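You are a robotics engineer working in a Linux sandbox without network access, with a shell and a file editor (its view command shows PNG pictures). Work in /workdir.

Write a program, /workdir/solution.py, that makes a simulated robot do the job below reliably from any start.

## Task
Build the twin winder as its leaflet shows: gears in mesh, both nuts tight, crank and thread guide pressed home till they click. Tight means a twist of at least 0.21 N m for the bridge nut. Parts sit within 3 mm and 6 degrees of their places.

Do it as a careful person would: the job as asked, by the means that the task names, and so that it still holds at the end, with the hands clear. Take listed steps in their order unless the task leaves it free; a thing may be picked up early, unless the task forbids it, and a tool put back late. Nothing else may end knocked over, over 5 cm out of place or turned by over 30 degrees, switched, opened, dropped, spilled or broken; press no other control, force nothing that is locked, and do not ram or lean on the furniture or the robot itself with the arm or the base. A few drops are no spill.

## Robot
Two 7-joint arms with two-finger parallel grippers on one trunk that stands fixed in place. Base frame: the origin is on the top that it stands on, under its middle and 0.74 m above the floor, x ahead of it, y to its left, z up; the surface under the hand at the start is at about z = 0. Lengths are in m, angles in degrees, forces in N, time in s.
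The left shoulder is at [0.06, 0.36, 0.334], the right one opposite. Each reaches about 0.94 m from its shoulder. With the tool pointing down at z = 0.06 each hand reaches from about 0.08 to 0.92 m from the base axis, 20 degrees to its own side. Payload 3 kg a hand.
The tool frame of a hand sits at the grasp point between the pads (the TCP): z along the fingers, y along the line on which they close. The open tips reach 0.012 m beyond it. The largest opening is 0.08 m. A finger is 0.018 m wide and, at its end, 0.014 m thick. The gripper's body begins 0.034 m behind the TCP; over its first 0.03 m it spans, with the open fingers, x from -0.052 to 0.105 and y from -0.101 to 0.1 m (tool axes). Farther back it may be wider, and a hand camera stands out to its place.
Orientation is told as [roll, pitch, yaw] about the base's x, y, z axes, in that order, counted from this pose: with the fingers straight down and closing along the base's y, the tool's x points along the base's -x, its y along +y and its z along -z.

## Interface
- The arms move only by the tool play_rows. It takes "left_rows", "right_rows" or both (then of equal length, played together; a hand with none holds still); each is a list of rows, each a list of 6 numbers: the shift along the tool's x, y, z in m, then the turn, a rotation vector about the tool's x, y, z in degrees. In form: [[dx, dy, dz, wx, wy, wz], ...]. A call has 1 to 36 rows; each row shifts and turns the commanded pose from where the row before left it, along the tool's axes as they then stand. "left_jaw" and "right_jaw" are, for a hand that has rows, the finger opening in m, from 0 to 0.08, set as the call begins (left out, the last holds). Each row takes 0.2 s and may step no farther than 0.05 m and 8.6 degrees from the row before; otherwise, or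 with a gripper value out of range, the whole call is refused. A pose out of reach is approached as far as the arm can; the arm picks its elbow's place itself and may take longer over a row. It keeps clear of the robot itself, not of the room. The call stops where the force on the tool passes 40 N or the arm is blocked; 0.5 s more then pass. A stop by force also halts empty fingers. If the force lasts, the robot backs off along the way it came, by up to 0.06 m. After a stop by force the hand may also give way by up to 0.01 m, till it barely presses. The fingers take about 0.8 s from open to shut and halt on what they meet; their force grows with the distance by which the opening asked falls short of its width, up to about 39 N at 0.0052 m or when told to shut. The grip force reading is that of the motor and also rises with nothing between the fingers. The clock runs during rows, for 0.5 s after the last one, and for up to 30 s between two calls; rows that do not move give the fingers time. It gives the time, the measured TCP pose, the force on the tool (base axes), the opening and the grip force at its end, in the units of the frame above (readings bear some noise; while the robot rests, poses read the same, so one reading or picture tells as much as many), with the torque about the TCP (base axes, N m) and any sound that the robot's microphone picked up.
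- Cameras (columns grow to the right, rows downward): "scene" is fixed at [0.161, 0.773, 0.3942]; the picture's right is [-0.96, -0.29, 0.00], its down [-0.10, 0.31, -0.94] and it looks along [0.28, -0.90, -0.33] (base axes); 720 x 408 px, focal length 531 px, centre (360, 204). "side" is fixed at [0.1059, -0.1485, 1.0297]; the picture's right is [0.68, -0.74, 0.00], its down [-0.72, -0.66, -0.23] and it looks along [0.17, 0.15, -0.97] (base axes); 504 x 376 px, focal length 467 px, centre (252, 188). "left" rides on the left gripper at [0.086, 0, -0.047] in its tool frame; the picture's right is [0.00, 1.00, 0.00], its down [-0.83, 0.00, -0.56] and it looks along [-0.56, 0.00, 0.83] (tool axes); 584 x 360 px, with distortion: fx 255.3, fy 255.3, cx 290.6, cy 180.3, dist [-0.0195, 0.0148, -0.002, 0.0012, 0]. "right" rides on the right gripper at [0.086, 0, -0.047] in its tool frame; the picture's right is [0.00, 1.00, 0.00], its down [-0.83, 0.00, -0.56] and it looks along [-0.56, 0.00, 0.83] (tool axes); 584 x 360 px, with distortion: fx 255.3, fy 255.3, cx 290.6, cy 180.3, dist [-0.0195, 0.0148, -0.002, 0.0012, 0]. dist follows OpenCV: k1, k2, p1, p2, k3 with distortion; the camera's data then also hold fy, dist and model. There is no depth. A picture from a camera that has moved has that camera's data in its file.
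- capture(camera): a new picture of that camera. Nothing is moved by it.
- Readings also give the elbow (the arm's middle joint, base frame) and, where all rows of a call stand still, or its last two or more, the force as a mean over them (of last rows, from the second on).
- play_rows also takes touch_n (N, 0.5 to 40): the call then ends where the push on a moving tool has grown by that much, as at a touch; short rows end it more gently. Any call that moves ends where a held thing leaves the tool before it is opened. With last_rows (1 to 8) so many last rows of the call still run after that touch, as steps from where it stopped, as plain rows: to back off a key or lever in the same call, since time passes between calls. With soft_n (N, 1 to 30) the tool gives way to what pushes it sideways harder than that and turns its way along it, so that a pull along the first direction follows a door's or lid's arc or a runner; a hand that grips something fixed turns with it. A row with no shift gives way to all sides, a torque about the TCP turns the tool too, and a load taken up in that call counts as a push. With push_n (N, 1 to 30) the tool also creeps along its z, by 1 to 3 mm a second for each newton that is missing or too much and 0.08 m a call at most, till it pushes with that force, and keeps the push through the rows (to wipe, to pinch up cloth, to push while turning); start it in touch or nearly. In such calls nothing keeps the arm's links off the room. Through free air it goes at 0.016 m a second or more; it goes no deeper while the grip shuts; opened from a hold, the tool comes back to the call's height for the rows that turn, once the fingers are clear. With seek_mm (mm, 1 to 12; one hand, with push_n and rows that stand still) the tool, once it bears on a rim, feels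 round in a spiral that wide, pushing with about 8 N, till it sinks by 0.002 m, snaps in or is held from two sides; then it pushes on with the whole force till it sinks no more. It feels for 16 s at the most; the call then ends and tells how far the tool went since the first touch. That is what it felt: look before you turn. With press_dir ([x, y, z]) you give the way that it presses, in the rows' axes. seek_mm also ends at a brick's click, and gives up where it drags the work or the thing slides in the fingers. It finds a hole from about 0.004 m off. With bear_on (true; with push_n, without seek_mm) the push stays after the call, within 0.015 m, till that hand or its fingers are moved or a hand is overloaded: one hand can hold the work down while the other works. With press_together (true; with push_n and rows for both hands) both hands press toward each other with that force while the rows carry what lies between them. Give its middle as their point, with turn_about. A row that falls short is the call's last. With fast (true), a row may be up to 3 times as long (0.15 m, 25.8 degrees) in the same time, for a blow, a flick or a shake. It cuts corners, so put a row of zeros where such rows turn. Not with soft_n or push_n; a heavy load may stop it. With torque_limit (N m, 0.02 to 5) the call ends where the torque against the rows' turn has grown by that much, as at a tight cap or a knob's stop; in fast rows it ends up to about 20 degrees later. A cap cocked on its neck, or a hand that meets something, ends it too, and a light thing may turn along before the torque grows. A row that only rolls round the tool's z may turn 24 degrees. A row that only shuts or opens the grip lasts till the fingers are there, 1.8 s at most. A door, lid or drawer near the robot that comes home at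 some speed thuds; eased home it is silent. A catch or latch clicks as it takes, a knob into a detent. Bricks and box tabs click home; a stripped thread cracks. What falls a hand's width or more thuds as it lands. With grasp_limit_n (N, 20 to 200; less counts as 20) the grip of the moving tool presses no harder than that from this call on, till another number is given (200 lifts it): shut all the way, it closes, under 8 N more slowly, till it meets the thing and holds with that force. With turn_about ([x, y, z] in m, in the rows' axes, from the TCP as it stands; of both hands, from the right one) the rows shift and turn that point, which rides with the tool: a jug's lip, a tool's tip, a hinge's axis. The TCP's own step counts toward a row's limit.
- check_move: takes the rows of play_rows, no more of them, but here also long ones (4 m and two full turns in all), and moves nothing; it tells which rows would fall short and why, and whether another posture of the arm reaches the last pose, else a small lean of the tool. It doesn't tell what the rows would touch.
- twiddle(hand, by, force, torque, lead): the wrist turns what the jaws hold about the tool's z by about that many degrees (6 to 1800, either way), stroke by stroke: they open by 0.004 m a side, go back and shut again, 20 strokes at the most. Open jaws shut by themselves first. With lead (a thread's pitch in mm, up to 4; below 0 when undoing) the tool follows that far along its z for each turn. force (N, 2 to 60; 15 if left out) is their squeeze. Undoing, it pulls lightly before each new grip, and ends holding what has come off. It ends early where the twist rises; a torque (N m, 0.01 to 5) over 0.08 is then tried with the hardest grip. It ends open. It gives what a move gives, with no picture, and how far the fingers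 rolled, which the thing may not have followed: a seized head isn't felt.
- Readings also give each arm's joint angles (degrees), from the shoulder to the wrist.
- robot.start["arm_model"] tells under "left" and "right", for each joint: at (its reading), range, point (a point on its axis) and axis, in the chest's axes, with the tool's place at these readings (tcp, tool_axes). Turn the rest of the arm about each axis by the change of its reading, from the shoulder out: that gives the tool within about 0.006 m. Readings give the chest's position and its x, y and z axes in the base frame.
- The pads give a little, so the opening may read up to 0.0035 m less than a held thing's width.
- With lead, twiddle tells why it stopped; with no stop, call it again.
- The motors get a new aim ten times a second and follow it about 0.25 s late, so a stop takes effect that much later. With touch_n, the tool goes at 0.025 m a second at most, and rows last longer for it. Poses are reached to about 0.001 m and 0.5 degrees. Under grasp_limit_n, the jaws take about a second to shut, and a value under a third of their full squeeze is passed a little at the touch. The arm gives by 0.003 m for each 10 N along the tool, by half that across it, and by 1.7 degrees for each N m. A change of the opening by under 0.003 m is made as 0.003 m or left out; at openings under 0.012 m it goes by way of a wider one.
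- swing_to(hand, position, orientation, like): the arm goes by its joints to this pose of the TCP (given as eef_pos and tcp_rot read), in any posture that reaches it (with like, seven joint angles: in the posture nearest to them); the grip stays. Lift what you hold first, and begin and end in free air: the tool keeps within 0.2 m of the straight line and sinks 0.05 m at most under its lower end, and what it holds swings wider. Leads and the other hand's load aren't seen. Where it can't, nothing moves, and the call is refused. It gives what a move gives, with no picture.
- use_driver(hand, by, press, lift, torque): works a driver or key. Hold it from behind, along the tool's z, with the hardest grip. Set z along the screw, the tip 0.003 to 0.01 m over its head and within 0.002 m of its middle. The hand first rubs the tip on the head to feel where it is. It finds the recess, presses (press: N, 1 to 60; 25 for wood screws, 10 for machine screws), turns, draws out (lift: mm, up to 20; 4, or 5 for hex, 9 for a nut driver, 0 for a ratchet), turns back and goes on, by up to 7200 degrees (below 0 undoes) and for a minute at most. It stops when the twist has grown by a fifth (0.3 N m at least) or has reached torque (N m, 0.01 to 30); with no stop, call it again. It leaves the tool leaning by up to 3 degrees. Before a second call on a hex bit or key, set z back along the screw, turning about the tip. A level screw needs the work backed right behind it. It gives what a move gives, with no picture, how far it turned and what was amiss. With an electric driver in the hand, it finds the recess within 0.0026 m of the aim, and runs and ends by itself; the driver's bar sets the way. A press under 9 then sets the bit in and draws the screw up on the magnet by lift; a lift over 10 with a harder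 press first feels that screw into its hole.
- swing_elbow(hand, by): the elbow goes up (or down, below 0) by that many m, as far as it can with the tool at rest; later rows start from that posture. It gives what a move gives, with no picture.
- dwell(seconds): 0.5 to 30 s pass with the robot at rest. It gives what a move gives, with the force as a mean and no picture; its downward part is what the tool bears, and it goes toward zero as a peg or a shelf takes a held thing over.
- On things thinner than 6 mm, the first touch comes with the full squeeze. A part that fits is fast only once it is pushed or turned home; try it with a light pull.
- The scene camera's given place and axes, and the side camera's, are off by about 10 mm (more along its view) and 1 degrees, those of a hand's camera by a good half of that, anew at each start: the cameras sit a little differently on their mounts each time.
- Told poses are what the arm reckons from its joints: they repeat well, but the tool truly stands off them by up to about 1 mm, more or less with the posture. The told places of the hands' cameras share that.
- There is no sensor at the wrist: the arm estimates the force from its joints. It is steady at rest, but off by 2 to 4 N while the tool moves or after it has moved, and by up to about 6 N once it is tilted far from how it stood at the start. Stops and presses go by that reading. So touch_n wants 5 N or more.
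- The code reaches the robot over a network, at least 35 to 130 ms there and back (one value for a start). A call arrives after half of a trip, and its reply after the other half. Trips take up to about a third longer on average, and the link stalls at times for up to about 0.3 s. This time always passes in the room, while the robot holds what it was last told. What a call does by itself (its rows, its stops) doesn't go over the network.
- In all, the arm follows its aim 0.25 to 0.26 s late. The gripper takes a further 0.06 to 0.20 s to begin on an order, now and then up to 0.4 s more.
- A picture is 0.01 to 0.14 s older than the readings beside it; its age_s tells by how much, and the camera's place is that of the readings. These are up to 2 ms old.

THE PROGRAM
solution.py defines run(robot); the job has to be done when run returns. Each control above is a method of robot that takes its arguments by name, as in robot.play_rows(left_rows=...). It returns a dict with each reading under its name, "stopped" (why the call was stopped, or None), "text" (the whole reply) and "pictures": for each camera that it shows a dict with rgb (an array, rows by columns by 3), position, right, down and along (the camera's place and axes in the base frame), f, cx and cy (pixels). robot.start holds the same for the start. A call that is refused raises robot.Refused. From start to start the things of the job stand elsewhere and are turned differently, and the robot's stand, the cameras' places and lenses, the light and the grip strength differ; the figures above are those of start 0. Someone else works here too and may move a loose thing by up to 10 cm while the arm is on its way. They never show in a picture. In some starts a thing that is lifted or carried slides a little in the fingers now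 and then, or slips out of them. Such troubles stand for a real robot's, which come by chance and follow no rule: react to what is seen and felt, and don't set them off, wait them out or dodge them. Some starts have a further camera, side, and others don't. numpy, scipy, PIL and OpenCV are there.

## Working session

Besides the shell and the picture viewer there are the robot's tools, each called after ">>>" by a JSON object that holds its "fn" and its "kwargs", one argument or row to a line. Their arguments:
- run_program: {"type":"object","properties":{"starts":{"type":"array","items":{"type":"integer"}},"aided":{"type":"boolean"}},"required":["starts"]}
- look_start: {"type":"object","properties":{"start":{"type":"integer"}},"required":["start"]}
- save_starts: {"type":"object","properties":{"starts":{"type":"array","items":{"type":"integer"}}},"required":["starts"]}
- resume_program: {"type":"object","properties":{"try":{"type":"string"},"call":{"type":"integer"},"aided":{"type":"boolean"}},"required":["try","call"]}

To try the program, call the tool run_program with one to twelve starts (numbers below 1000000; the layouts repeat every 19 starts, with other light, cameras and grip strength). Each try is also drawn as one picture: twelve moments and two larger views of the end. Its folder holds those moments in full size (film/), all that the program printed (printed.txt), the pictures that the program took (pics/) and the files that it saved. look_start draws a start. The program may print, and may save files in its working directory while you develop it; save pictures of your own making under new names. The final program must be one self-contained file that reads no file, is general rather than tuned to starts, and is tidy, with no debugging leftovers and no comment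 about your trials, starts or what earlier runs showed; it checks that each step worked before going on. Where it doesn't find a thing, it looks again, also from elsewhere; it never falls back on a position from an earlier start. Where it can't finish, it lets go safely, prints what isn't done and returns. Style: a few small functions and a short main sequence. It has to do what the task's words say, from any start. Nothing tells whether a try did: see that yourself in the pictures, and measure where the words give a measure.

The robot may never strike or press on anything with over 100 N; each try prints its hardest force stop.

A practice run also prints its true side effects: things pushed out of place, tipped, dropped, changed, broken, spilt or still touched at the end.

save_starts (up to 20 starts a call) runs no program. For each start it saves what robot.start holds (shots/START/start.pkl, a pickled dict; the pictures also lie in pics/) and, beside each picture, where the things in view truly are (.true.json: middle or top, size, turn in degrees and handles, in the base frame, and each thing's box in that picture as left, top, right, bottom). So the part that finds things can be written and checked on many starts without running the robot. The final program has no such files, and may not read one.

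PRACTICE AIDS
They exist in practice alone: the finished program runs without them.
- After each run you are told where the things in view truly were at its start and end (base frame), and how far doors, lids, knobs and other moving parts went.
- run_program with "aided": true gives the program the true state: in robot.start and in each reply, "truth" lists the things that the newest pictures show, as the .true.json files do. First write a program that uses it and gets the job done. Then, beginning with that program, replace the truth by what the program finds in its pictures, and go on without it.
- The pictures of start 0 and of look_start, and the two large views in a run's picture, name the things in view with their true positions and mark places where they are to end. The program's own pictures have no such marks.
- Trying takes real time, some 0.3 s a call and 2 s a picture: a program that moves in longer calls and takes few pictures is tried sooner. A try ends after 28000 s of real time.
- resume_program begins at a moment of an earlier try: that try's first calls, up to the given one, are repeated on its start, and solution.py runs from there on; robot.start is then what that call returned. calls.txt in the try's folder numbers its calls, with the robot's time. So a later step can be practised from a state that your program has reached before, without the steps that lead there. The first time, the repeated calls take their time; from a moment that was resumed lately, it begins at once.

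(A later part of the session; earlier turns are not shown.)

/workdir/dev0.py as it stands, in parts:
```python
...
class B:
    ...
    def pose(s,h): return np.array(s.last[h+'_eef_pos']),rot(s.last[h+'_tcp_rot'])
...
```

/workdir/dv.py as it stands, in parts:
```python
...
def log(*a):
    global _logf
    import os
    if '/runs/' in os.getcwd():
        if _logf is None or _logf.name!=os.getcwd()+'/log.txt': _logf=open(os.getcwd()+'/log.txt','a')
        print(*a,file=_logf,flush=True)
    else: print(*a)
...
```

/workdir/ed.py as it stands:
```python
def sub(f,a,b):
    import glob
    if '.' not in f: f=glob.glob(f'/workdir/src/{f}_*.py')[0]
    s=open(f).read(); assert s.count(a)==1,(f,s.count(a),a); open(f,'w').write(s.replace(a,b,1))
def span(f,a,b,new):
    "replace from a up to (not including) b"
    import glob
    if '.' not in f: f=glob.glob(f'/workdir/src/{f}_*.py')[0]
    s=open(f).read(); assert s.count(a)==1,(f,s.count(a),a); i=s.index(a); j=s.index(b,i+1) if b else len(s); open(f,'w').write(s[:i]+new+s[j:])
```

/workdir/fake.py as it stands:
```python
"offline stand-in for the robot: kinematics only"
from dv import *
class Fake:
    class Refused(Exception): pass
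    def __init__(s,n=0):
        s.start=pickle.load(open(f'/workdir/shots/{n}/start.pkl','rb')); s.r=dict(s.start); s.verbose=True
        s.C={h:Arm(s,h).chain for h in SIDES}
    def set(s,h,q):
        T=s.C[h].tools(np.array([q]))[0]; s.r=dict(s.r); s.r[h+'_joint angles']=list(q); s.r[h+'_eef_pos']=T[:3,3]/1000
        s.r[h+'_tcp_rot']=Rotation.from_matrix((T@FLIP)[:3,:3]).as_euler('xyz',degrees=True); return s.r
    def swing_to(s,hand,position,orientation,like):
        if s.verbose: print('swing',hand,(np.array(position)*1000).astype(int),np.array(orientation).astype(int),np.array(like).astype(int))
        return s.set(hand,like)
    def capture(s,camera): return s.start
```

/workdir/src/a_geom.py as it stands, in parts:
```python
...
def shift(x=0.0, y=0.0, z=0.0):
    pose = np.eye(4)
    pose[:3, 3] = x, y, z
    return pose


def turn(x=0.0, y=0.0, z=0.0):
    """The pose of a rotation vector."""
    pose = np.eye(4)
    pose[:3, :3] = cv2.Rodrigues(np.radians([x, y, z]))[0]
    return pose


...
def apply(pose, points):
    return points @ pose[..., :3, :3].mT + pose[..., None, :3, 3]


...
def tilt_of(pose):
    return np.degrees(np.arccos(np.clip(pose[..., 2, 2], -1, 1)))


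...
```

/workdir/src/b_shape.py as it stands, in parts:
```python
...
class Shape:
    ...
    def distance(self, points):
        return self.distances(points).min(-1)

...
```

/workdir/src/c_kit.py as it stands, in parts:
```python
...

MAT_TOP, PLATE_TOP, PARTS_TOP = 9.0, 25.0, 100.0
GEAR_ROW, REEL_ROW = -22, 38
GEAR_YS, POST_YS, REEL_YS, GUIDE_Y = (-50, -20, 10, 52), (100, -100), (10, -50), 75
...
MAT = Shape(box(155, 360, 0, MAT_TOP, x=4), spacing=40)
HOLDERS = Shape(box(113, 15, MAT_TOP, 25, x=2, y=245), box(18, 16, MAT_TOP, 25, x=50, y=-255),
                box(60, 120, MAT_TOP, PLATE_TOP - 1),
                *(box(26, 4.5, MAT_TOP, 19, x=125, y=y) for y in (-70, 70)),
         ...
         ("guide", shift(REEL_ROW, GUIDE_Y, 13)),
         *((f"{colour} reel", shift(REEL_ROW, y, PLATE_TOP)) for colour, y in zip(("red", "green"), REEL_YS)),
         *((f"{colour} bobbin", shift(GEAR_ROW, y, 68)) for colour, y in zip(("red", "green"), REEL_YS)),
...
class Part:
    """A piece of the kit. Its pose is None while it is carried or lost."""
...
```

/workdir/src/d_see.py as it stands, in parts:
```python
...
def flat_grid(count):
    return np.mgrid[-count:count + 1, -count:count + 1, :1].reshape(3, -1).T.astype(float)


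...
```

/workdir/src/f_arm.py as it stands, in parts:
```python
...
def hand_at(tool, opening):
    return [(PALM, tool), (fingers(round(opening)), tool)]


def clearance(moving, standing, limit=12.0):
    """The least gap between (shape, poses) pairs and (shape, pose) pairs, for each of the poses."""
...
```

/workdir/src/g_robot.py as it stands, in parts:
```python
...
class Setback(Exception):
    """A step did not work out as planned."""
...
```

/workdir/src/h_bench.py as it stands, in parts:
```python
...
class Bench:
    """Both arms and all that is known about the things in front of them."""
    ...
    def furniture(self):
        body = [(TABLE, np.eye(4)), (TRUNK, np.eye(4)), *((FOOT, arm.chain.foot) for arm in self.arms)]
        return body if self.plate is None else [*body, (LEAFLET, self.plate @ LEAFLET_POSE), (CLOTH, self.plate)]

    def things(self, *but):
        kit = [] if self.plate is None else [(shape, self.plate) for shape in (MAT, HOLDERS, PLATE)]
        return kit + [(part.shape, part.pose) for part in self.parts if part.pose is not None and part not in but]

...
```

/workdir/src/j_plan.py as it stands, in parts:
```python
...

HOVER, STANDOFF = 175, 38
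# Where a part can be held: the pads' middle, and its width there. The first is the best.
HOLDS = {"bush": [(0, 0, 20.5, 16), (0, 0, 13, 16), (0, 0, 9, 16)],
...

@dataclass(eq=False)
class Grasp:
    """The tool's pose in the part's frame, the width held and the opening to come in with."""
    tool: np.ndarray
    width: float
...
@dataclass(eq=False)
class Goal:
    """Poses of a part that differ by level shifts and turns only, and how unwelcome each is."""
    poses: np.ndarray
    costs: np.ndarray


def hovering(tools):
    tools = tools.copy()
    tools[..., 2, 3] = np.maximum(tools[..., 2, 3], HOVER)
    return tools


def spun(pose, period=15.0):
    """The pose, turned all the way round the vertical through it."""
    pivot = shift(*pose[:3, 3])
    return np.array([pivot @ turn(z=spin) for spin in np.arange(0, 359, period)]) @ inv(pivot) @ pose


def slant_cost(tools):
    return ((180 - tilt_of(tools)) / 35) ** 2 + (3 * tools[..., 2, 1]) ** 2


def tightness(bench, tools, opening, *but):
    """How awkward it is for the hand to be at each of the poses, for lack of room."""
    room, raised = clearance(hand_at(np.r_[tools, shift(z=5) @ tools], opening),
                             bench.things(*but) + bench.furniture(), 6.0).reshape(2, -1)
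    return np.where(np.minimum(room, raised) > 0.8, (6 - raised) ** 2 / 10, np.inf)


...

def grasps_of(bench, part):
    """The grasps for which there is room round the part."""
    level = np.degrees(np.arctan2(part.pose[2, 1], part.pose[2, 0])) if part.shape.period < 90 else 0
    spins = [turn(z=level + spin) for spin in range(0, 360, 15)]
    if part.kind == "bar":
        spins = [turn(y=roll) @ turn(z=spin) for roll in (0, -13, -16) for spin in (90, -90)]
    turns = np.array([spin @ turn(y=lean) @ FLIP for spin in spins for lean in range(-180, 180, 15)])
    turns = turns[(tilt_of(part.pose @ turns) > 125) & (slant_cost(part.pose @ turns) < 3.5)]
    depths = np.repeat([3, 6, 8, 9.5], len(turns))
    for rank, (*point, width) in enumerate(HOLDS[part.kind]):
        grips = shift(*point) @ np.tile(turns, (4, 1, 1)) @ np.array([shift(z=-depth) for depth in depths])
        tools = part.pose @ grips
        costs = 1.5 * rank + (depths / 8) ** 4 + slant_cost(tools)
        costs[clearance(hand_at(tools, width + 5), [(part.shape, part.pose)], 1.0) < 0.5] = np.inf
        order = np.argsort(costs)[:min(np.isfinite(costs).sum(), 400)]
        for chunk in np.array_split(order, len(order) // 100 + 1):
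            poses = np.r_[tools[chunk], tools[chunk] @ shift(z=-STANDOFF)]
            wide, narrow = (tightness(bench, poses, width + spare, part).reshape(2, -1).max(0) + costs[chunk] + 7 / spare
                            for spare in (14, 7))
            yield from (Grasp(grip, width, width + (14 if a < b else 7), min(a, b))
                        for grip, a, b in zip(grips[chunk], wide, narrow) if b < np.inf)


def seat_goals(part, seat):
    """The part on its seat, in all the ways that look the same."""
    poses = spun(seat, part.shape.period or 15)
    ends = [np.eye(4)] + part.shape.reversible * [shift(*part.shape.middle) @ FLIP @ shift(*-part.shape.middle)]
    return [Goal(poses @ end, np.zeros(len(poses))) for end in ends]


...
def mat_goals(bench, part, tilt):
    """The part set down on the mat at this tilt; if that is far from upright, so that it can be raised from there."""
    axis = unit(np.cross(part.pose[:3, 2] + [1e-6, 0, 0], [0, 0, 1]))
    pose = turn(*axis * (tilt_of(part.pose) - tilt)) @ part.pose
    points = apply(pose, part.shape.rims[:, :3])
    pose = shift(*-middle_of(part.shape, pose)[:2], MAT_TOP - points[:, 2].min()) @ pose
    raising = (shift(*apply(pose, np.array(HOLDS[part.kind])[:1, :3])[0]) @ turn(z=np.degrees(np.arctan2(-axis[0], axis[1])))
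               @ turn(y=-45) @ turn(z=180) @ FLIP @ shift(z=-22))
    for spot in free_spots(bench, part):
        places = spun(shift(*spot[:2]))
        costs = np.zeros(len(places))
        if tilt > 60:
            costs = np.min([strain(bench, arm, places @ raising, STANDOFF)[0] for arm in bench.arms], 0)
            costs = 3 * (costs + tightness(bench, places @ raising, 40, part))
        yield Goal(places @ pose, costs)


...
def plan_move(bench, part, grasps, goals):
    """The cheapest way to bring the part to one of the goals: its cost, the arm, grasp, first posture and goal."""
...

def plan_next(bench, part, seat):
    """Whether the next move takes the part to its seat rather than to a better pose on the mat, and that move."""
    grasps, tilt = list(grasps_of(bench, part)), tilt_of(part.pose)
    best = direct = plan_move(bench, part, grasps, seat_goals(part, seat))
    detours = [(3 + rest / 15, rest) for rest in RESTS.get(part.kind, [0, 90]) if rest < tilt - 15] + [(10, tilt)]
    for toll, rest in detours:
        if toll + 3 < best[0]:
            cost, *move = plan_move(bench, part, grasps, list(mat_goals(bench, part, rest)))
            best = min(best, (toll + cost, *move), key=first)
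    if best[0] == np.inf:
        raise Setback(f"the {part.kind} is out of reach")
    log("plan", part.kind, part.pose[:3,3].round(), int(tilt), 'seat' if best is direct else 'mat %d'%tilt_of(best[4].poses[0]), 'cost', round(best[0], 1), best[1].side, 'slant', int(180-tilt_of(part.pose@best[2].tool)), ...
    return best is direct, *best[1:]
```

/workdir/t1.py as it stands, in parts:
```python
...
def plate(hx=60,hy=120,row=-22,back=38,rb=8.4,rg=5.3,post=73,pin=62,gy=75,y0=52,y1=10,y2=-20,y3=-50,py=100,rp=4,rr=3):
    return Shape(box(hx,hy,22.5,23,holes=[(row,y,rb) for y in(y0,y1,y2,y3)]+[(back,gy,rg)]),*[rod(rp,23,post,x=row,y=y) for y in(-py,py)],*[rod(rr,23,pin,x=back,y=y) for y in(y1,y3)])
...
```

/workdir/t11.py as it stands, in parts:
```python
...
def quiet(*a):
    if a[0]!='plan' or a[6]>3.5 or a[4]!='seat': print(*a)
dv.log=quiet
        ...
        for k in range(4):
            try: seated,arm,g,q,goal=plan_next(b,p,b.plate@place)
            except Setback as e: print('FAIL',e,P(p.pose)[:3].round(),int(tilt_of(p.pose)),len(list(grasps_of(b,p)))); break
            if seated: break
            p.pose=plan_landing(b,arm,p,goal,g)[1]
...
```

View /workdir/v/a.png

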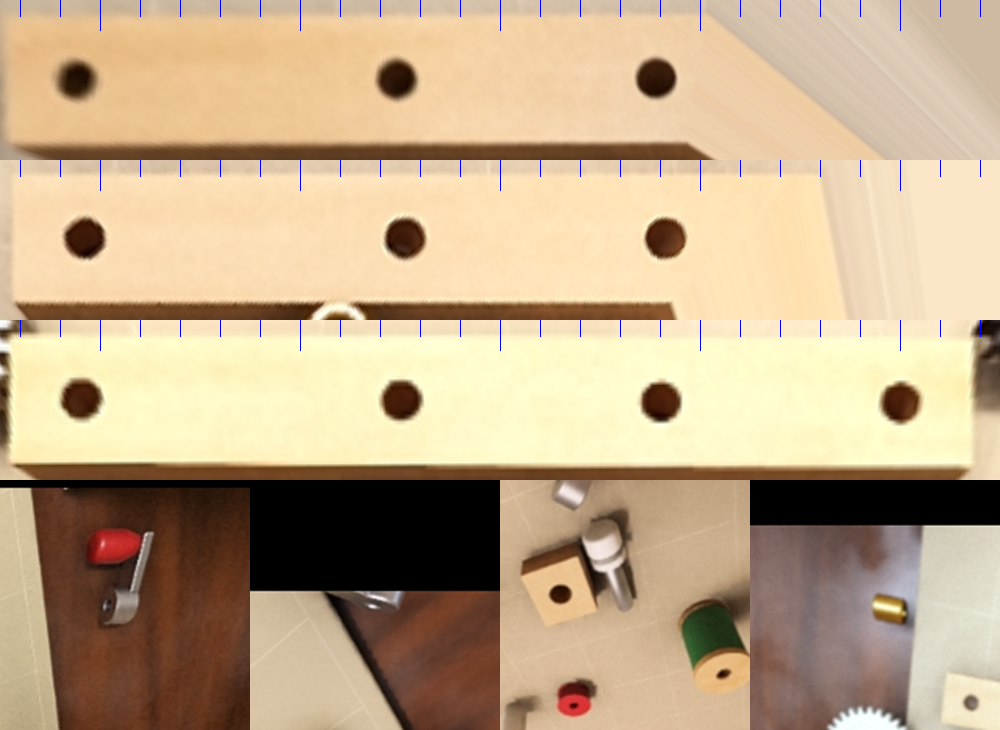

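```bash
cd /workdir && python3 - <<'E'
from ed import *
sub('c','box(113, 15, MAT_TOP, 25, x=2, y=245), box(18, 16, MAT_TOP, 25, x=50, y=-255),\n                box(60','box(120, 16, MAT_TOP, 25, x=-2, y=RACK_Y), box(16, 16, MAT_TOP, 25, x=50, y=-255),\n                box(60')
sub('c','GEAR_ROW, REEL_ROW = -22, 38','GEAR_ROW, REEL_ROW, RACK_XS, RACK_Y = -22, 38, (-105, -25, 40, 100), 245')
span('j','# Where a part can be held','\n\n@dataclass(eq=False)\nclass Grasp','''# Frames whose y axes are the ways in which the fingers may close on a part.
ROUND = [turn(z=spin) for spin in range(0, 360, 15)]
ENDS = [turn(x=90), turn(x=-90)]
ALONG_X = [turn(z=90), turn(z=-90)]
# Where a part can be held: the pads' middle, the width there and the ways to close. The first is the best.
HOLDS = {"bush": [(0, 0, 18, 16, ROUND), (0, 0, 12, 16, ROUND), (0, 0, 3, 16, ROUND), (0, 0, 9, 18, ENDS)],
         "big gear": [(0, 0, 49, 8, ROUND), (0, 0, 62, 8, ROUND), (0, 0, 3, 8, ROUND), (0, 0, 20, 61, ROUND)],
         "spindle gear": [(0, 0, 33, 15, ROUND), (0, 0, 47, 8, ROUND), (0, 0, 19, 26, ROUND), (0, 0, 3, 8, ROUND)],
         "idler gear": [(0, 0, 33, 15, ROUND), (0, 0, 47, 8, ROUND), (0, 0, 20, 38, ROUND), (0, 0, 3, 8, ROUND)],
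         "spacer": [(0, 0, 26, 18, ROUND), (0, 0, 6, 18, ROUND), (0, 0, 16, 32, ENDS)],
         "bar": [(0, -20, 7, 32, [turn(y=roll) @ way for roll in (0, -13, -16) for way in ALONG_X])],
         "nut": [(0, 0, 13, 29.4, ROUND), (0, 0, 7, 14, ENDS)],
         "guide": [(0, 0, 46, 18, ROUND), (0, 0, 23, 10, ROUND), (0, 0, 26.5, 53, ENDS), (0, 0, 4, 10, ROUND)],
         "crank": [(0, 0, 10.5, 20, ROUND), (13.7, 0, 11, 47.3, ALONG_X), (30, 0, 23, 14.6, ROUND), (0, 0, 5.5, 11, ENDS)],
         **{f"{colour} reel": [(0, 0, 38, 31, ROUND), (0, 0, 10, 31, ROUND), (0, 0, 24, 48, ENDS)] for colour in COLOURS},
         **{f"{colour} bobbin": [(0, 0, 11, 25, ROUND), (0, 0, 6.5, 13, ENDS)] for colour in COLOURS}}
# The tilts at which a part may be set down on the mat, where it cannot just stand or lie.
RESTS = {"big gear": [26], "idler gear": [40], "spindle gear": [], "guide": [], "bar": []}
''')
span('j','def grasps_of','def seat_goals','''def bite(shape, grips, width):
    """The area over which the shape meets the pad that has less of it."""
    pads = [flat_grid(4)[:, [0, 2, 1]] * 2 + [0, side * (width / 2 - 2), 3] for side in (1, -1)]
    return 4 * np.min([(shape.distance(apply(grips, pad)) < 0).sum(1) for pad in pads], 0)


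def grasps_of(bench, part):
    """The grasps for which there is room round the part."""
    up = part.pose[2, :3]
    for rank, (*point, width, ways) in enumerate(HOLDS[part.kind]):
        ways = turn(z=np.degrees(np.arctan2(up[1], up[0])) * (ways is ROUND)) @ ways
        turns = np.vstack([ways @ turn(y=lean) @ FLIP @ shift(z=-3) for lean in range(-180, 180, 15)])
        turns = turns[(tilt_of(part.pose @ turns) > 125) & (slant_cost(part.pose @ turns) < 3.5)]
        grips = np.vstack([shift(*point + rise * up) @ turns for rise in RISES])
        tools, area = part.pose @ grips, bite(part.shape, grips, width)
        costs = rank + (np.repeat(RISES, len(turns)) / 5.5) ** 4 + (35 / (area + 1)) ** 2 + slant_cost(tools)
        costs[(area < 24) | (clearance(hand_at(tools, width + 5), [(part.shape, part.pose)], 1.0) < 0.5)] = np.inf
        order = np.argsort(costs)[:min(np.isfinite(costs).sum(), 300)]
        for chunk in np.array_split(order, len(order) // 100 + 1):
            poses = np.r_[tools[chunk], tools[chunk] @ shift(z=-STANDOFF)]
            wide, narrow = (tightness(bench, poses, width + spare, part).reshape(2, -1).max(0) + costs[chunk] + 7 / spare
                            for spare in (14, 7))
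            yield from (Grasp(grip, width, width + (14 if a < b else 7), min(a, b))
                        for grip, a, b in zip(grips[chunk], wide, narrow) if b < np.inf)


''')
sub('j','HOVER, STANDOFF = 175, 38','HOVER, STANDOFF, RISES = 175, 38, (0, 2.7, 5, 6.5)')
span('j','class Goal:','\n\ndef hovering','''class Goal:
    """Poses of a part that differ by level shifts and turns only, and how unwelcome each is."""
    name: str
    poses: np.ndarray
    costs: np.ndarray = 0.0
''')
sub('j','Goal(poses @ end, np.zeros(len(poses)))','Goal("seat", poses @ end)')
sub('j','Goal(places @ pose, costs)','Goal("mat", places @ pose, costs)')
span('j','def plan_next',None,'''def plan_next(bench, part, seat):
    """The move that takes the part to its seat, or else to a place from where that is easier."""
    grasps, tilt = list(grasps_of(bench, part)), tilt_of(part.pose)
    choices = [(0, seat_goals(part, seat))]
    if "gear" in part.kind and tilt > 15:
        choices.append((4, [Goal("rack", np.vstack([spun(bench.plate @ shift(x, RACK_Y, 11), 30) for x in RACK_XS]))]))
    choices += [(3 + rest / 12, mat_goals(bench, part, rest)) for rest in RESTS.get(part.kind, [0, 90]) if rest < tilt - 15]
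    best = (np.inf,)
    for toll, goals in [*choices, (11, mat_goals(bench, part, tilt))]:
        if toll + 2 < best[0]:
            cost, *move = plan_move(bench, part, grasps, list(goals))
            best = min(best, (toll + cost, *move), key=first)
    if best[0] == np.inf:
        raise Setback(f"the {part.kind} is out of reach")
    log("plan", part.kind, part.pose[:3,3].round(), int(tilt), best[4].name, int(tilt_of(best[4].poses[0])), round(best[0], 1), best[1].side, 'slant', int(180-tilt_of(part.pose@best[2].tool)), int(180-tilt_of(best[4].poses[0]@best[2].tool)), 'at', best[2].tool[:3,3].round(), int(best[2].opening), best[3].astype(int))
    return best[1:]
''')
sub('t11.py','seated,arm,g,q,goal=','arm,g,q,goal=')
sub('t11.py','if seated: break',"if goal.name=='seat': break")
sub('t11.py',"a[6]>3.5","a[6]>6")
E
export OMP_NUM_THREADS=1 OPENBLAS_NUM_THREADS=1; (timeout 500 python3 -u t11.py 0 1 2 3 4 5 6 7 > v/o1.txt 2>&1 &  timeout 500 python3 -u t11.py 8 9 10 11 12 13 14 > v/o2.txt 2>&1; wait); cat v/o1.txt v/o2.txt | tr -s ' ' | sed 's/\.\([] ]\)/\1/g' | cut -c1-170
```

```text
Traceback (most recent call last):
 File "/workdir/t11.py", line 1, in <module>
 from fake import *
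 File "/workdir/fake.py", line 2, in <module>
 from dv import *
 File "/workdir/dv.py", line 2, in <module>
 exec(''.join(open(f).read() for f in sorted(glob.glob('/workdir/src/*.py'))))
 ~~~~^^^^^^^^^^^^^^^^^^^^^^^^^^^^^^^^^^^^^^^^^^^^^^^^^^^^^^^^^^^^^^^^^^^^^^^^^
 File "<string>", line 960, in <module>
NameError: name 'COLOURS' is not defined
Traceback (most recent call last):
 File "/workdir/t11.py", line 1, in <module>
 from fake import *
 File "/workdir/fake.py", line 2, in <module>
 from dv import *
 File "/workdir/dv.py", line 2, in <module>
 exec(''.join(open(f).read() for f in sorted(glob.glob('/workdir/src/*.py'))))
 ~~~~^^^^^^^^^^^^^^^^^^^^^^^^^^^^^^^^^^^^^^^^^^^^^^^^^^^^^^^^^^^^^^^^^^^^^^^^^
 File "<string>", line 960, in <module>
NameError: name 'COLOURS' is not defined
```

```bash
cd /workdir && sed -i 's/("red", "green")/COLOURS/; s/^MAT_TOP, PLATE_TOP/COLOURS = ("red", "green")\nMAT_TOP, PLATE_TOP/' src/c_kit.py && cat > pl <<'E'
#!/bin/bash
export OMP_NUM_THREADS=1 OPENBLAS_NUM_THREADS=1; cd /workdir
echo "$@" | tr ' ' '\n' | xargs -P2 -I{} sh -c 'timeout 300 python3 -u t11.py {} > v/p{}.txt 2>&1'
for n in "$@"; do cat v/p$n.txt; done | tr -s ' ' | sed 's/\.\([] ]\)/\1/g; s/^plan //; s/\[ /[/g' | cut -c1-170
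E
chmod +x pl; ./pl 0 1 2 3 4 5 6 7 8 9 10 11 12 13 14
```

```text
start 0
Traceback (most recent call last):
 File "/workdir/t11.py", line 18, in <module>
 try: arm,g,q,goal=plan_next(b,p,b.plate@place)
 ~~~~~~~~~^^^^^^^^^^^^^^^^^^^
 File "<string>", line 1114, in plan_next
 File "<string>", line 1060, in mat_goals
ValueError: setting an array element with a sequence The requested array has an inhomogeneous shape after 2 dimensions The detected shape was (4, 5) + inhomogeneous part.
start 1
Traceback (most recent call last):
 File "/workdir/t11.py", line 18, in <module>
 try: arm,g,q,goal=plan_next(b,p,b.plate@place)
 ~~~~~~~~~^^^^^^^^^^^^^^^^^^^
 File "<string>", line 1114, in plan_next
 File "<string>", line 1060, in mat_goals
ValueError: setting an array element with a sequence The requested array has an inhomogeneous shape after 2 dimensions The detected shape was (4, 5) + inhomogeneous part.
start 2
Traceback (most recent call last):
 File "/workdir/t11.py", line 18, in <module>
 try: arm,g,q,goal=plan_next(b,p,b.plate@place)
 ~~~~~~~~~^^^^^^^^^^^^^^^^^^^
 File "<string>", line 1114, in plan_next
 File "<string>", line 1060, in mat_goals
ValueError: setting an array element with a sequence The requested array has an inhomogeneous shape after 2 dimensions The detected shape was (4, 5) + inhomogeneous part.
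start 3
Traceback (most recent call last):
 File "/workdir/t11.py", line 18, in <module>
 try: arm,g,q,goal=plan_next(b,p,b.plate@place)
 ~~~~~~~~~^^^^^^^^^^^^^^^^^^^
 File "<string>", line 1114, in plan_next
 File "<string>", line 1060, in mat_goals
ValueError: setting an array element with a sequence The requested array has an inhomogeneous shape after 2 dimensions The detected shape was (4, 5) + inhomogeneous part.
start 4
Traceback (most recent call last):
 File "/workdir/t11.py", line 18, in <module>
 try: arm,g,q,goal=plan_next(b,p,b.plate@place)
 ~~~~~~~~~^^^^^^^^^^^^^^^^^^^
 File "<string>", line 1114, in plan_next
 File "<string>", line 1060, in mat_goals
ValueError: setting an array element with a sequence The requested array has an inhomogeneous shape after 2 dimensions The detected shape was (4, 5) + inhomogeneous part.
start 5
Traceback (most recent call last):
 File "/workdir/t11.py", line 18, in <module>
 try: arm,g,q,goal=plan_next(b,p,b.plate@place)
 ~~~~~~~~~^^^^^^^^^^^^^^^^^^^
 File "<string>", line 1114, in plan_next
 File "<string>", line 1060, in mat_goals
ValueError: setting an array element with a sequence The requested array has an inhomogeneous shape after 2 dimensions The detected shape was (4, 5) + inhomogeneous part.
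start 6
Traceback (most recent call last):
 File "/workdir/t11.py", line 18, in <module>
 try: arm,g,q,goal=plan_next(b,p,b.plate@place)
 ~~~~~~~~~^^^^^^^^^^^^^^^^^^^
 File "<string>", line 1114, in plan_next
 File "<string>", line 1060, in mat_goals
ValueError: setting an array element with a sequence The requested array has an inhomogeneous shape after 2 dimensions The detected shape was (4, 5) + inhomogeneous part.
start 7
Traceback (most recent call last):
 File "/workdir/t11.py", line 18, in <module>
 try: arm,g,q,goal=plan_next(b,p,b.plate@place)
 ~~~~~~~~~^^^^^^^^^^^^^^^^^^^
 File "<string>", line 1114, in plan_next
 File "<string>", line 1060, in mat_goals
ValueError: setting an array element with a sequence The requested array has an inhomogeneous shape after 2 dimensions The detected shape was (3, 5) + inhomogeneous part.
start 8
Traceback (most recent call last):
 File "/workdir/t11.py", line 18, in <module>
 try: arm,g,q,goal=plan_next(b,p,b.plate@place)
 ~~~~~~~~~^^^^^^^^^^^^^^^^^^^
 File "<string>", line 1114, in plan_next
 File "<string>", line 1060, in mat_goals
ValueError: setting an array element with a sequence The requested array has an inhomogeneous shape after 2 dimensions The detected shape was (4, 5) + inhomogeneous part.
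start 9
Traceback (most recent call last):
 File "/workdir/t11.py", line 18, in <module>
 try: arm,g,q,goal=plan_next(b,p,b.plate@place)
 ~~~~~~~~~^^^^^^^^^^^^^^^^^^^
 File "<string>", line 1114, in plan_next
 File "<string>", line 1060, in mat_goals
ValueError: setting an array element with a sequence The requested array has an inhomogeneous shape after 2 dimensions The detected shape was (4, 5) + inhomogeneous part.
start 10
Traceback (most recent call last):
 File "/workdir/t11.py", line 18, in <module>
 try: arm,g,q,goal=plan_next(b,p,b.plate@place)
 ~~~~~~~~~^^^^^^^^^^^^^^^^^^^
 File "<string>", line 1114, in plan_next
 File "<string>", line 1060, in mat_goals
ValueError: setting an array element with a sequence The requested array has an inhomogeneous shape after 2 dimensions The detected shape was (4, 5) + inhomogeneous part.
start 11
Traceback (most recent call last):
 File "/workdir/t11.py", line 18, in <module>
 try: arm,g,q,goal=plan_next(b,p,b.plate@place)
 ~~~~~~~~~^^^^^^^^^^^^^^^^^^^
 File "<string>", line 1114, in plan_next
 File "<string>", line 1060, in mat_goals
ValueError: setting an array element with a sequence The requested array has an inhomogeneous shape after 2 dimensions The detected shape was (4, 5) + inhomogeneous part.
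start 12
Traceback (most recent call last):
 File "/workdir/t11.py", line 18, in <module>
 try: arm,g,q,goal=plan_next(b,p,b.plate@place)
 ~~~~~~~~~^^^^^^^^^^^^^^^^^^^
 File "<string>", line 1114, in plan_next
 File "<string>", line 1060, in mat_goals
ValueError: setting an array element with a sequence The requested array has an inhomogeneous shape after 2 dimensions The detected shape was (3, 5) + inhomogeneous part.
start 13
Traceback (most recent call last):
 File "/workdir/t11.py", line 18, in <module>
 try: arm,g,q,goal=plan_next(b,p,b.plate@place)
 ~~~~~~~~~^^^^^^^^^^^^^^^^^^^
 File "<string>", line 1114, in plan_next
 File "<string>", line 1060, in mat_goals
ValueError: setting an array element with a sequence The requested array has an inhomogeneous shape after 2 dimensions The detected shape was (4, 5) + inhomogeneous part.
start 14
Traceback (most recent call last):
 File "/workdir/t11.py", line 18, in <module>
 try: arm,g,q,goal=plan_next(b,p,b.plate@place)
 ~~~~~~~~~^^^^^^^^^^^^^^^^^^^
 File "<string>", line 1114, in plan_next
 File "<string>", line 1060, in mat_goals
ValueError: setting an array element with a sequence The requested array has an inhomogeneous shape after 2 dimensions The detected shape was (4, 5) + inhomogeneous part.
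```

```bash
cd /workdir && python3 - <<'E'
from ed import *
sub('j','np.array(HOLDS[part.kind])[:1, :3]','np.array([HOLDS[part.kind][0][:3]])')
E
sed -i 's/| cut -c1-170/| grep -v "^ \\|^Traceback" | cut -c1-170/' pl; ./pl 0 1 2 3 4 5 6 7 8 9 10 11 12 13 14
```

```text
start 0
spindle gear [181 214 19] 105 mat 105 20.9 right slant 20 20 at [-9 2 -0] 22 [75 28 -1 100 12 68 72]
spindle gear [305 303 29] 105 mat 105 13.2 right slant 15 15 at [-5 1 32] 29 [60 40 2 81 14 61 -110]
spindle gear [305 303 29] 105 mat 105 13.2 right slant 15 15 at [-5 1 32] 29 [60 40 2 81 14 61 -110]
spindle gear [305 303 29] 105 mat 105 13.2 right slant 15 15 at [-5 1 32] 29 [60 40 2 81 14 61 -110]
LOOP spindle gear
guide [336 -324 13] 84 mat 84 14.3 left slant 5 5 at [-8 -0 23] 24 [68 43 -1 77 -5 59 -84]
crank [459 -317 18] 90 mat 90 15.5 right slant 4 4 at [-0 6 5] 25 [5 -7 0 152 2 38 18]
crank [319 286 19] 90 mat 90 15.3 right slant 4 4 at [-0 6 5] 25 [67 38 0 84 0 60 -6]
crank [319 286 19] 90 mat 90 15.3 right slant 4 4 at [-0 6 5] 25 [67 38 0 84 0 60 -6]
crank [319 286 19] 90 mat 90 15.3 right slant 4 4 at [-0 6 5] 25 [67 38 0 84 0 60 -6]
LOOP crank
17
start 1
crank [412 -359 18] 88 seat 0 6.3 right slant 28 59 at [14 5 13] 61 [-9 0 -1 143 21 61 -145]
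13
start 2
crank [430 -368 19] 89 seat 0 6.7 left slant 44 44 at [13 7 13] 61 [83 43 -23 99 -14 -4 -149]
10
start 3
crank [405 -363 19] 86 mat 86 16.0 left slant 11 11 at [29 8 24] 28 [58 56 2 54 10 72 73]
crank [287 -220 19] 86 mat 86 15.8 left slant 11 11 at [29 8 24] 28 [62 29 0 99 7 61 31]
crank [287 -220 19] 86 mat 86 15.8 left slant 11 11 at [29 8 24] 28 [62 29 0 99 7 61 31]
crank [287 -220 19] 86 mat 86 15.8 left slant 11 11 at [29 8 24] 28 [62 29 0 99 7 61 31]
LOOP crank
14
start 4
crank [545 -297 9] 91 mat 91 19.5 right slant 13 13 at [-1 -8 5] 25 [-7 1 12 145 24 28 -87]
crank [303 -196 19] 91 seat 0 10.2 left slant 16 75 at [30 -8 24] 28 [64 35 0 88 8 70 -152]
11
start 5
bush [248 101 9] 0 mat 0 16.8 right slant 29 29 at [0 1 23] 23 [65 23 5 109 -10 77 -190]
FAIL the spacer is out of reach [165 -452 9] 0 39
crank [359 -471 20] 90 seat 0 8.4 left slant 31 59 at [13 9 12] 61 [71 54 0 69 -5 25 -175]
12
start 6
spindle gear [501 230 19] 107 mat 107 15.9 right slant 12 12 at [-4 4 17] 40 [56 40 -3 85 -9 47 -123]
spindle gear [305 321 31] 107 mat 107 12.4 right slant 2 2 at [-2 2 32] 29 [67 36 0 90 2 52 -58]
spindle gear [295 308 31] 107 mat 107 12.4 right slant 2 2 at [-2 2 32] 29 [66 37 0 88 2 54 -88]
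spindle gear [295 308 31] 107 mat 107 12.4 right slant 2 2 at [-2 2 32] 29 [66 37 0 88 2 54 -88]
LOOP spindle gear
red reel [307 -436 16] 89 seat 179 6.5 right slant 45 44 at [2 -0 8] 45 [-30 -14 -12 163 34 66 28]
crank [517 -267 9] 89 seat 0 9.0 left slant 29 60 at [32 9 25] 28 [70 37 -14 97 -18 22 -130]
13
start 7
spacer [182 -241 9] 87 mat 87 19.9 left slant 32 32 at [-8 0 25] 32 [66 28 5 102 30 64 51]
spacer [244 -248 18] 87 seat 0 7.7 left slant 12 75 at [-6 0 27] 32 [56 20 19 120 -27 34 64]
crank [379 -343 13] 117 mat 117 16.1 left slant 8 8 at [15 8 7] 61 [68 52 -2 61 -7 64 10]
crank [288 -157 23] 117 mat 90 14.7 left slant 12 14 at [31 7 20] 28 [63 25 0 105 -1 61 -5]
crank [287 -161 19] 90 seat 0 8.3 left slant 33 59 at [32 7 24] 28 [57 38 0 83 14 88 -6]
13
start 8
crank [433 -312 19] 90 seat 0 8.2 right slant 30 59 at [13 9 12] 61 [10 7 0 131 -3 71 0]
9
start 9
guide [380 -378 16] 85 mat 85 14.6 left slant 4 4 at [-6 0 23] 24 [66 66 0 34 1 83 -156]
12
start 10
guide [476 -348 15] 83 mat 83 15.4 right slant 8 8 at [-8 0 24] 24 [-17 -12 24 161 -1 23 -139]
crank [428 -336 20] 89 seat 0 8.4 left slant 30 59 at [13 9 13] 61 [75 52 -8 66 -26 58 -99]
12
start 11
FAIL the bush is out of reach [115 222 9] 95 2
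red reel [268 -495 16] 89 seat 179 6.1 right slant 45 45 at [-2 0 8] 45 [-44 -11 -10 159 27 71 22]
crank [390 -356 19] 90 mat 90 16.7 right slant 13 13 at [-1 6 5] 25 [5 -14 -8 158 7 46 -145]
crank [318 231 19] 90 mat 90 15.7 right slant 2 2 at [-0 6 5] 25 [65 28 0 102 0 51 -26]
crank [318 231 19] 90 mat 90 15.7 right slant 2 2 at [-0 6 5] 25 [65 28 0 102 0 51 -26]
crank [318 231 19] 90 mat 90 15.7 right slant 2 2 at [-0 6 5] 25 [65 28 0 102 0 51 -26]
LOOP crank
14
start 12
red reel [292 -448 17] 90 seat 179 6.1 right slant 44 44 at [-2 -0 8] 45 [-32 -13 -12 161 28 69 24]
crank [388 -411 2] 50 seat 0 7.5 right slant 5 45 at [30 -6 28] 28 [-2 -17 0 165 -9 30 77]
11
start 13
spindle gear [453 279 18] 104 mat 104 18.2 right slant 0 0 at [-4 4 18] 33 [57 48 0 68 0 62 -118]
spindle gear [299 347 28] 104 mat 104 15.2 right slant 14 14 at [-4 4 32] 29 [63 53 2 59 11 72 -115]
spindle gear [299 347 28] 104 mat 104 15.2 right slant 14 14 at [-4 4 32] 29 [63 53 2 59 11 72 -115]
spindle gear [299 347 28] 104 mat 104 15.2 right slant 14 14 at [-4 4 32] 29 [63 53 2 59 11 72 -115]
LOOP spindle gear
FAIL the guide is out of reach [312 -256 14] 83 0
red reel [202 -349 17] 90 seat 0 9.8 right slant 47 44 at [-7 1 40] 38 [-93 -37 59 167 40 92 13]
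crank [393 -245 19] 91 mat 91 14.2 left slant 1 1 at [30 6 23] 28 [62 41 0 81 -1 58 -73]
crank [236 -159 19] 91 mat 91 14.1 left slant 4 4 at [13 8 11] 61 [67 14 1 124 5 41 2]
crank [236 -159 19] 91 mat 91 14.1 left slant 4 4 at [13 8 11] 61 [67 14 1 124 5 41 2]
crank [236 -159 19] 91 mat 91 14.1 left slant 4 4 at [13 8 11] 61 [67 14 1 124 5 41 2]
LOOP crank
20
start 14
crank [494 -292 20] 94 mat 94 15.6 right slant 6 6 at [-2 5 5] 25 [6 0 0 145 6 40 -8]
crank [319 287 28] 94 seat 0 8.7 left slant 51 45 at [-3 8 12] 34 [22 7 0 137 -8 86 13]
14
```

```bash
cd /workdir && export OMP_NUM_THREADS=1 OPENBLAS_NUM_THREADS=1; cat > t17.py <<'E'
from fake import *
b=Bench(Fake(0)); b.plate=shift(340,-20)
def why(tool,w,part):
    L=dict(zip('mat holders plate'.split(),b.things()[:3])); L.update(zip('table trunk footL footR leaflet cloth'.split(),b.furniture())); 
    if part: L['self']=(part.shape,part.pose)
    return {k+':'+n:round(float(c),1) for k,s in L.items() for n,h in zip('PF',hand_at(tool[None],w)) if (c:=clearance([h],[s],6.)[0])<3}
def lay(p,T):
    p.pose=shift(300,-250,9-apply(T,p.shape.rims[:,:3])[:,2].min())@T
p=Part('spindle gear'); lay(p,turn(z=180)@turn(y=105)); up=p.pose[2,:3]; print(up)
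for z,w in((33,15),(30,15),(47,8),(19,26)):
  for lean in (-75,-60,-45):
    for r in (0,2.7,5):
        g=shift(*np.array([0,0,z])+r*up)@turn(y=lean)@turn(z=180*0)@FLIP@shift(z=-3)
        if (p.pose@g)[2,0]<0: g=g@turn(z=180)
        t2=b.plate@shift(-25,245,11)@turn(z=90)@g
        print(z,lean,r,int(180-tilt_of(p.pose@g)),bite(p.shape,g[None],w),why(p.pose@g,w+7,p),'| land',t2[2,0].round(1),why(t2,w+7,None))
E
python3 t17.py
```

```text
[-0.97  0.   -0.26]
33 -75 0 30 [128] {'mat:F': -1.6, 'self:F': 0.3} | land -1.0 {'mat:P': -0.5, 'plate:P': -41.1, 'table:P': -49.1}
33 -75 2.7 30 [136] {'mat:F': 1.1, 'self:F': -0.0} | land -1.0 {'mat:P': 0.2, 'plate:P': -41.9, 'table:P': -49.6}
33 -75 5 30 [132] {'self:F': -0.9} | land -1.0 {'mat:P': 0.5, 'holders:P': 2.6, 'plate:P': -42.2, 'table:P': -49.8}
33 -60 0 45 [132] {'mat:P': 2.9, 'mat:F': -2.1, 'footR:P': -12.4, 'self:F': -0.1} | land -0.9 {'mat:P': -4.2, 'holders:P': -1.1, 'plate:P': -6.0, 'table:P': -33.2}
33 -60 2.7 45 [136] {'mat:F': 0.6, 'footR:P': -12.4, 'self:F': -1.4} | land -0.9 {'mat:P': -3.5, 'holders:P': -1.8, 'plate:P': -6.0, 'table:P': -33.9}
33 -60 5 45 [132] {'mat:F': 2.9, 'footR:P': -12.4, 'self:F': -0.4} | land -0.9 {'mat:P': -2.9, 'holders:P': -2.4, 'plate:P': -7.6, 'table:P': -34.5}
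33 -45 0 59 [136] {'mat:P': -1.3, 'mat:F': -1.6, 'table:P': -5.2, 'footR:P': -22.1, 'self:F': -1.2} | land -0.7 {'mat:P': -4.1, 'holders:P': -4.2, 'plate:P': -10.5, 'table:P': -6.2}
33 -45 2.7 59 [128] {'mat:P': -4.0, 'mat:F': 1.1, 'table:P': -2.5, 'footR:P': -22.1, 'self:F': -0.4} | land -0.7 {'mat:P': -4.2, 'holders:P': -4.9, 'plate:P': -11.8, 'table:P': -6.9}
33 -45 5 59 [144] {'mat:P': -4.0, 'table:P': -0.2, 'footR:P': -22.1, 'self:F': -0.6} | land -0.7 {'mat:P': -3.6, 'holders:P': -5.5, 'plate:P': -13.0, 'table:P': -7.5}
30 -75 0 30 [160] {'mat:F': -0.8, 'self:F': -1.3} | land -1.0 {'mat:P': -1.2, 'holders:P': 2.7, 'plate:P': -43.5, 'table:P': -48.5}
30 -75 2.7 30 [168] {'mat:F': 1.9, 'self:F': -2.4} | land -1.0 {'mat:P': -1.9, 'holders:P': 2.0, 'plate:P': -44.3, 'table:P': -49.2}
30 -75 5 30 [168] {'self:F': -2.4} | land -1.0 {'mat:P': -2.5, 'holders:P': 1.4, 'plate:P': -44.4, 'table:P': -49.8}
30 -60 0 45 [160] {'mat:F': -1.3, 'footR:P': -10.2, 'self:F': -2.1} | land -0.9 {'mat:P': -4.4, 'holders:P': -4.1, 'plate:P': -6.6, 'table:P': -36.2}
30 -60 2.7 45 [168] {'mat:F': 1.4, 'footR:P': -10.2, 'self:F': -2.4} | land -0.9 {'mat:P': -3.9, 'holders:P': -4.8, 'plate:P': -8.5, 'table:P': -36.9}
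30 -60 5 45 [168] {'footR:P': -10.2, 'self:F': -1.5} | land -0.9 {'mat:P': -3.9, 'holders:P': -5.4, 'holders:F': 2.4, 'plate:P': -10.2, 'table:P': -37.5}
30 -45 0 59 [164] {'mat:P': -2.1, 'mat:F': -0.8, 'table:P': -4.4, 'footR:P': -20.3, 'self:F': -2.4} | land -0.7 {'mat:P': -4.2, 'holders:P': -7.2, 'plate:P': -8.3, 'table:P': -9.2}
30 -45 2.7 59 [160] {'mat:P': -4.2, 'mat:F': 1.9, 'table:P': -1.7, 'footR:P': -20.3, 'self:F': -2.0} | land -0.7 {'mat:P': -3.5, 'holders:P': -7.1, 'holders:F': 2.6, 'plate:P': -9.7, 'table:P': -9.9}
30 -45 5 59 [176] {'mat:P': -3.3, 'table:P': 0.6, 'footR:P': -20.3, 'self:F': -0.8} | land -0.7 {'mat:P': -3.9, 'holders:P': -6.5, 'holders:F': 2.0, 'plate:P': -10.8, 'table:P': -10.5}
47 -75 0 30 [104] {'mat:F': -4.2, 'footR:P': -3.4, 'self:F': 0.9} | land -1.0 {'mat:P': -4.3, 'plate:P': -27.7, 'table:P': -41.0}
47 -75 2.7 30 [108] {'mat:F': -2.5, 'footR:P': -3.4, 'self:F': 0.1} | land -1.0 {'mat:P': -4.5, 'holders:P': 0.9, 'plate:P': -29.1, 'table:P': -41.7}
47 -75 5 30 [112] {'mat:F': -0.2, 'footR:P': -3.4, 'self:F': 0.1} | land -1.0 {'mat:P': -3.9, 'holders:P': -0.0, 'plate:P': -30.2, 'table:P': -42.3}
47 -60 0 45 [112] {'mat:P': 0.7, 'mat:F': -4.3, 'footR:P': -21.6, 'self:F': 0.1} | land -0.9 {'mat:P': -4.4, 'holders:P': 1.2, 'table:P': -19.2}
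47 -60 2.7 45 [112] {'mat:P': 2.5, 'mat:F': -3.0, 'footR:P': -21.6, 'self:F': 0.1} | land -0.9 {'mat:P': -4.4, 'holders:P': -0.2, 'table:P': -19.9}
47 -60 5 45 [108] {'mat:F': -0.7, 'footR:P': -21.6, 'self:F': 0.1} | land -0.9 {'mat:P': -3.8, 'holders:P': -1.0, 'plate:P': 2.5, 'table:P': -20.5}
47 -45 0 59 [132] {'mat:P': -2.3, 'mat:F': -3.8, 'table:P': -8.8, 'footR:P': -29.0, 'self:F': 0.1} | land -0.7 {'mat:P': -1.2, 'holders:P': 2.8, 'plate:P': -2.3}
47 -45 2.7 59 [116] {'mat:P': 0.4, 'mat:F': -2.5, 'table:P': -6.1, 'footR:P': -29.0, 'self:F': 0.1} | land -0.7 {'mat:P': -1.9, 'holders:P': 0.2, 'plate:P': -4.6}
47 -45 5 59 [104] {'mat:P': -1.3, 'mat:F': -0.2, 'table:P': -3.8, 'footR:P': -29.0, 'self:F': 0.6} | land -0.7 {'mat:P': -2.5, 'holders:P': -2.0, 'plate:P': -6.6}
19 -75 0 30 [60] {'mat:F': 2.0} | land -1.0 {'mat:P': -4.2, 'holders:P': -3.4, 'holders:F': -6.0, 'plate:P': -46.6, 'table:P': -49.4}
19 -75 2.7 30 [52] {} | land -1.0 {'mat:P': -4.1, 'holders:P': -4.1, 'holders:F': -6.7, 'plate:P': -45.9, 'table:P': -48.7}
19 -75 5 30 [52] {} | land -1.0 {'mat:P': -3.5, 'holders:P': -5.0, 'holders:F': -7.3, 'plate:P': -44.8, 'table:P': -48.1}
19 -60 0 45 [48] {'mat:F': 1.6, 'footR:P': -1.8} | land -0.9 {'mat:P': -4.1, 'holders:P': -4.7, 'holders:F': -7.3, 'plate:P': -16.1, 'table:P': -47.2}
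19 -60 2.7 45 [52] {'footR:P': -1.8} | land -0.9 {'mat:P': -4.3, 'holders:P': -5.7, 'holders:F': -8.0, 'plate:P': -18.0, 'table:P': -47.9}
19 -60 5 45 [52] {'footR:P': -1.8} | land -0.9 {'mat:P': -3.7, 'holders:P': -5.1, 'holders:F': -7.4, 'plate:P': -19.7, 'table:P': -48.5}
19 -45 0 59 [60] {'mat:P': -4.0, 'mat:F': 2.0, 'table:P': -1.6, 'footR:P': -13.0} | land -0.7 {'mat:P': -4.4, 'holders:P': -5.0, 'holders:F': -7.7, 'plate:P': -0.6, 'table:P': -20.2}
19 -45 2.7 59 [60] {'mat:P': -2.8, 'table:P': 1.1, 'footR:P': -13.0} | land -0.7 {'mat:P': -4.4, 'holders:P': -4.3, 'holders:F': -7.6, 'plate:P': -1.9, 'table:P': -20.9}
19 -45 5 59 [48] {'mat:P': -3.9, 'footR:P': -13.0} | land -0.7 {'mat:P': -4.5, 'holders:P': -3.7, 'holders:F': -7.6, 'plate:P': -3.1, 'table:P': -21.5}
```

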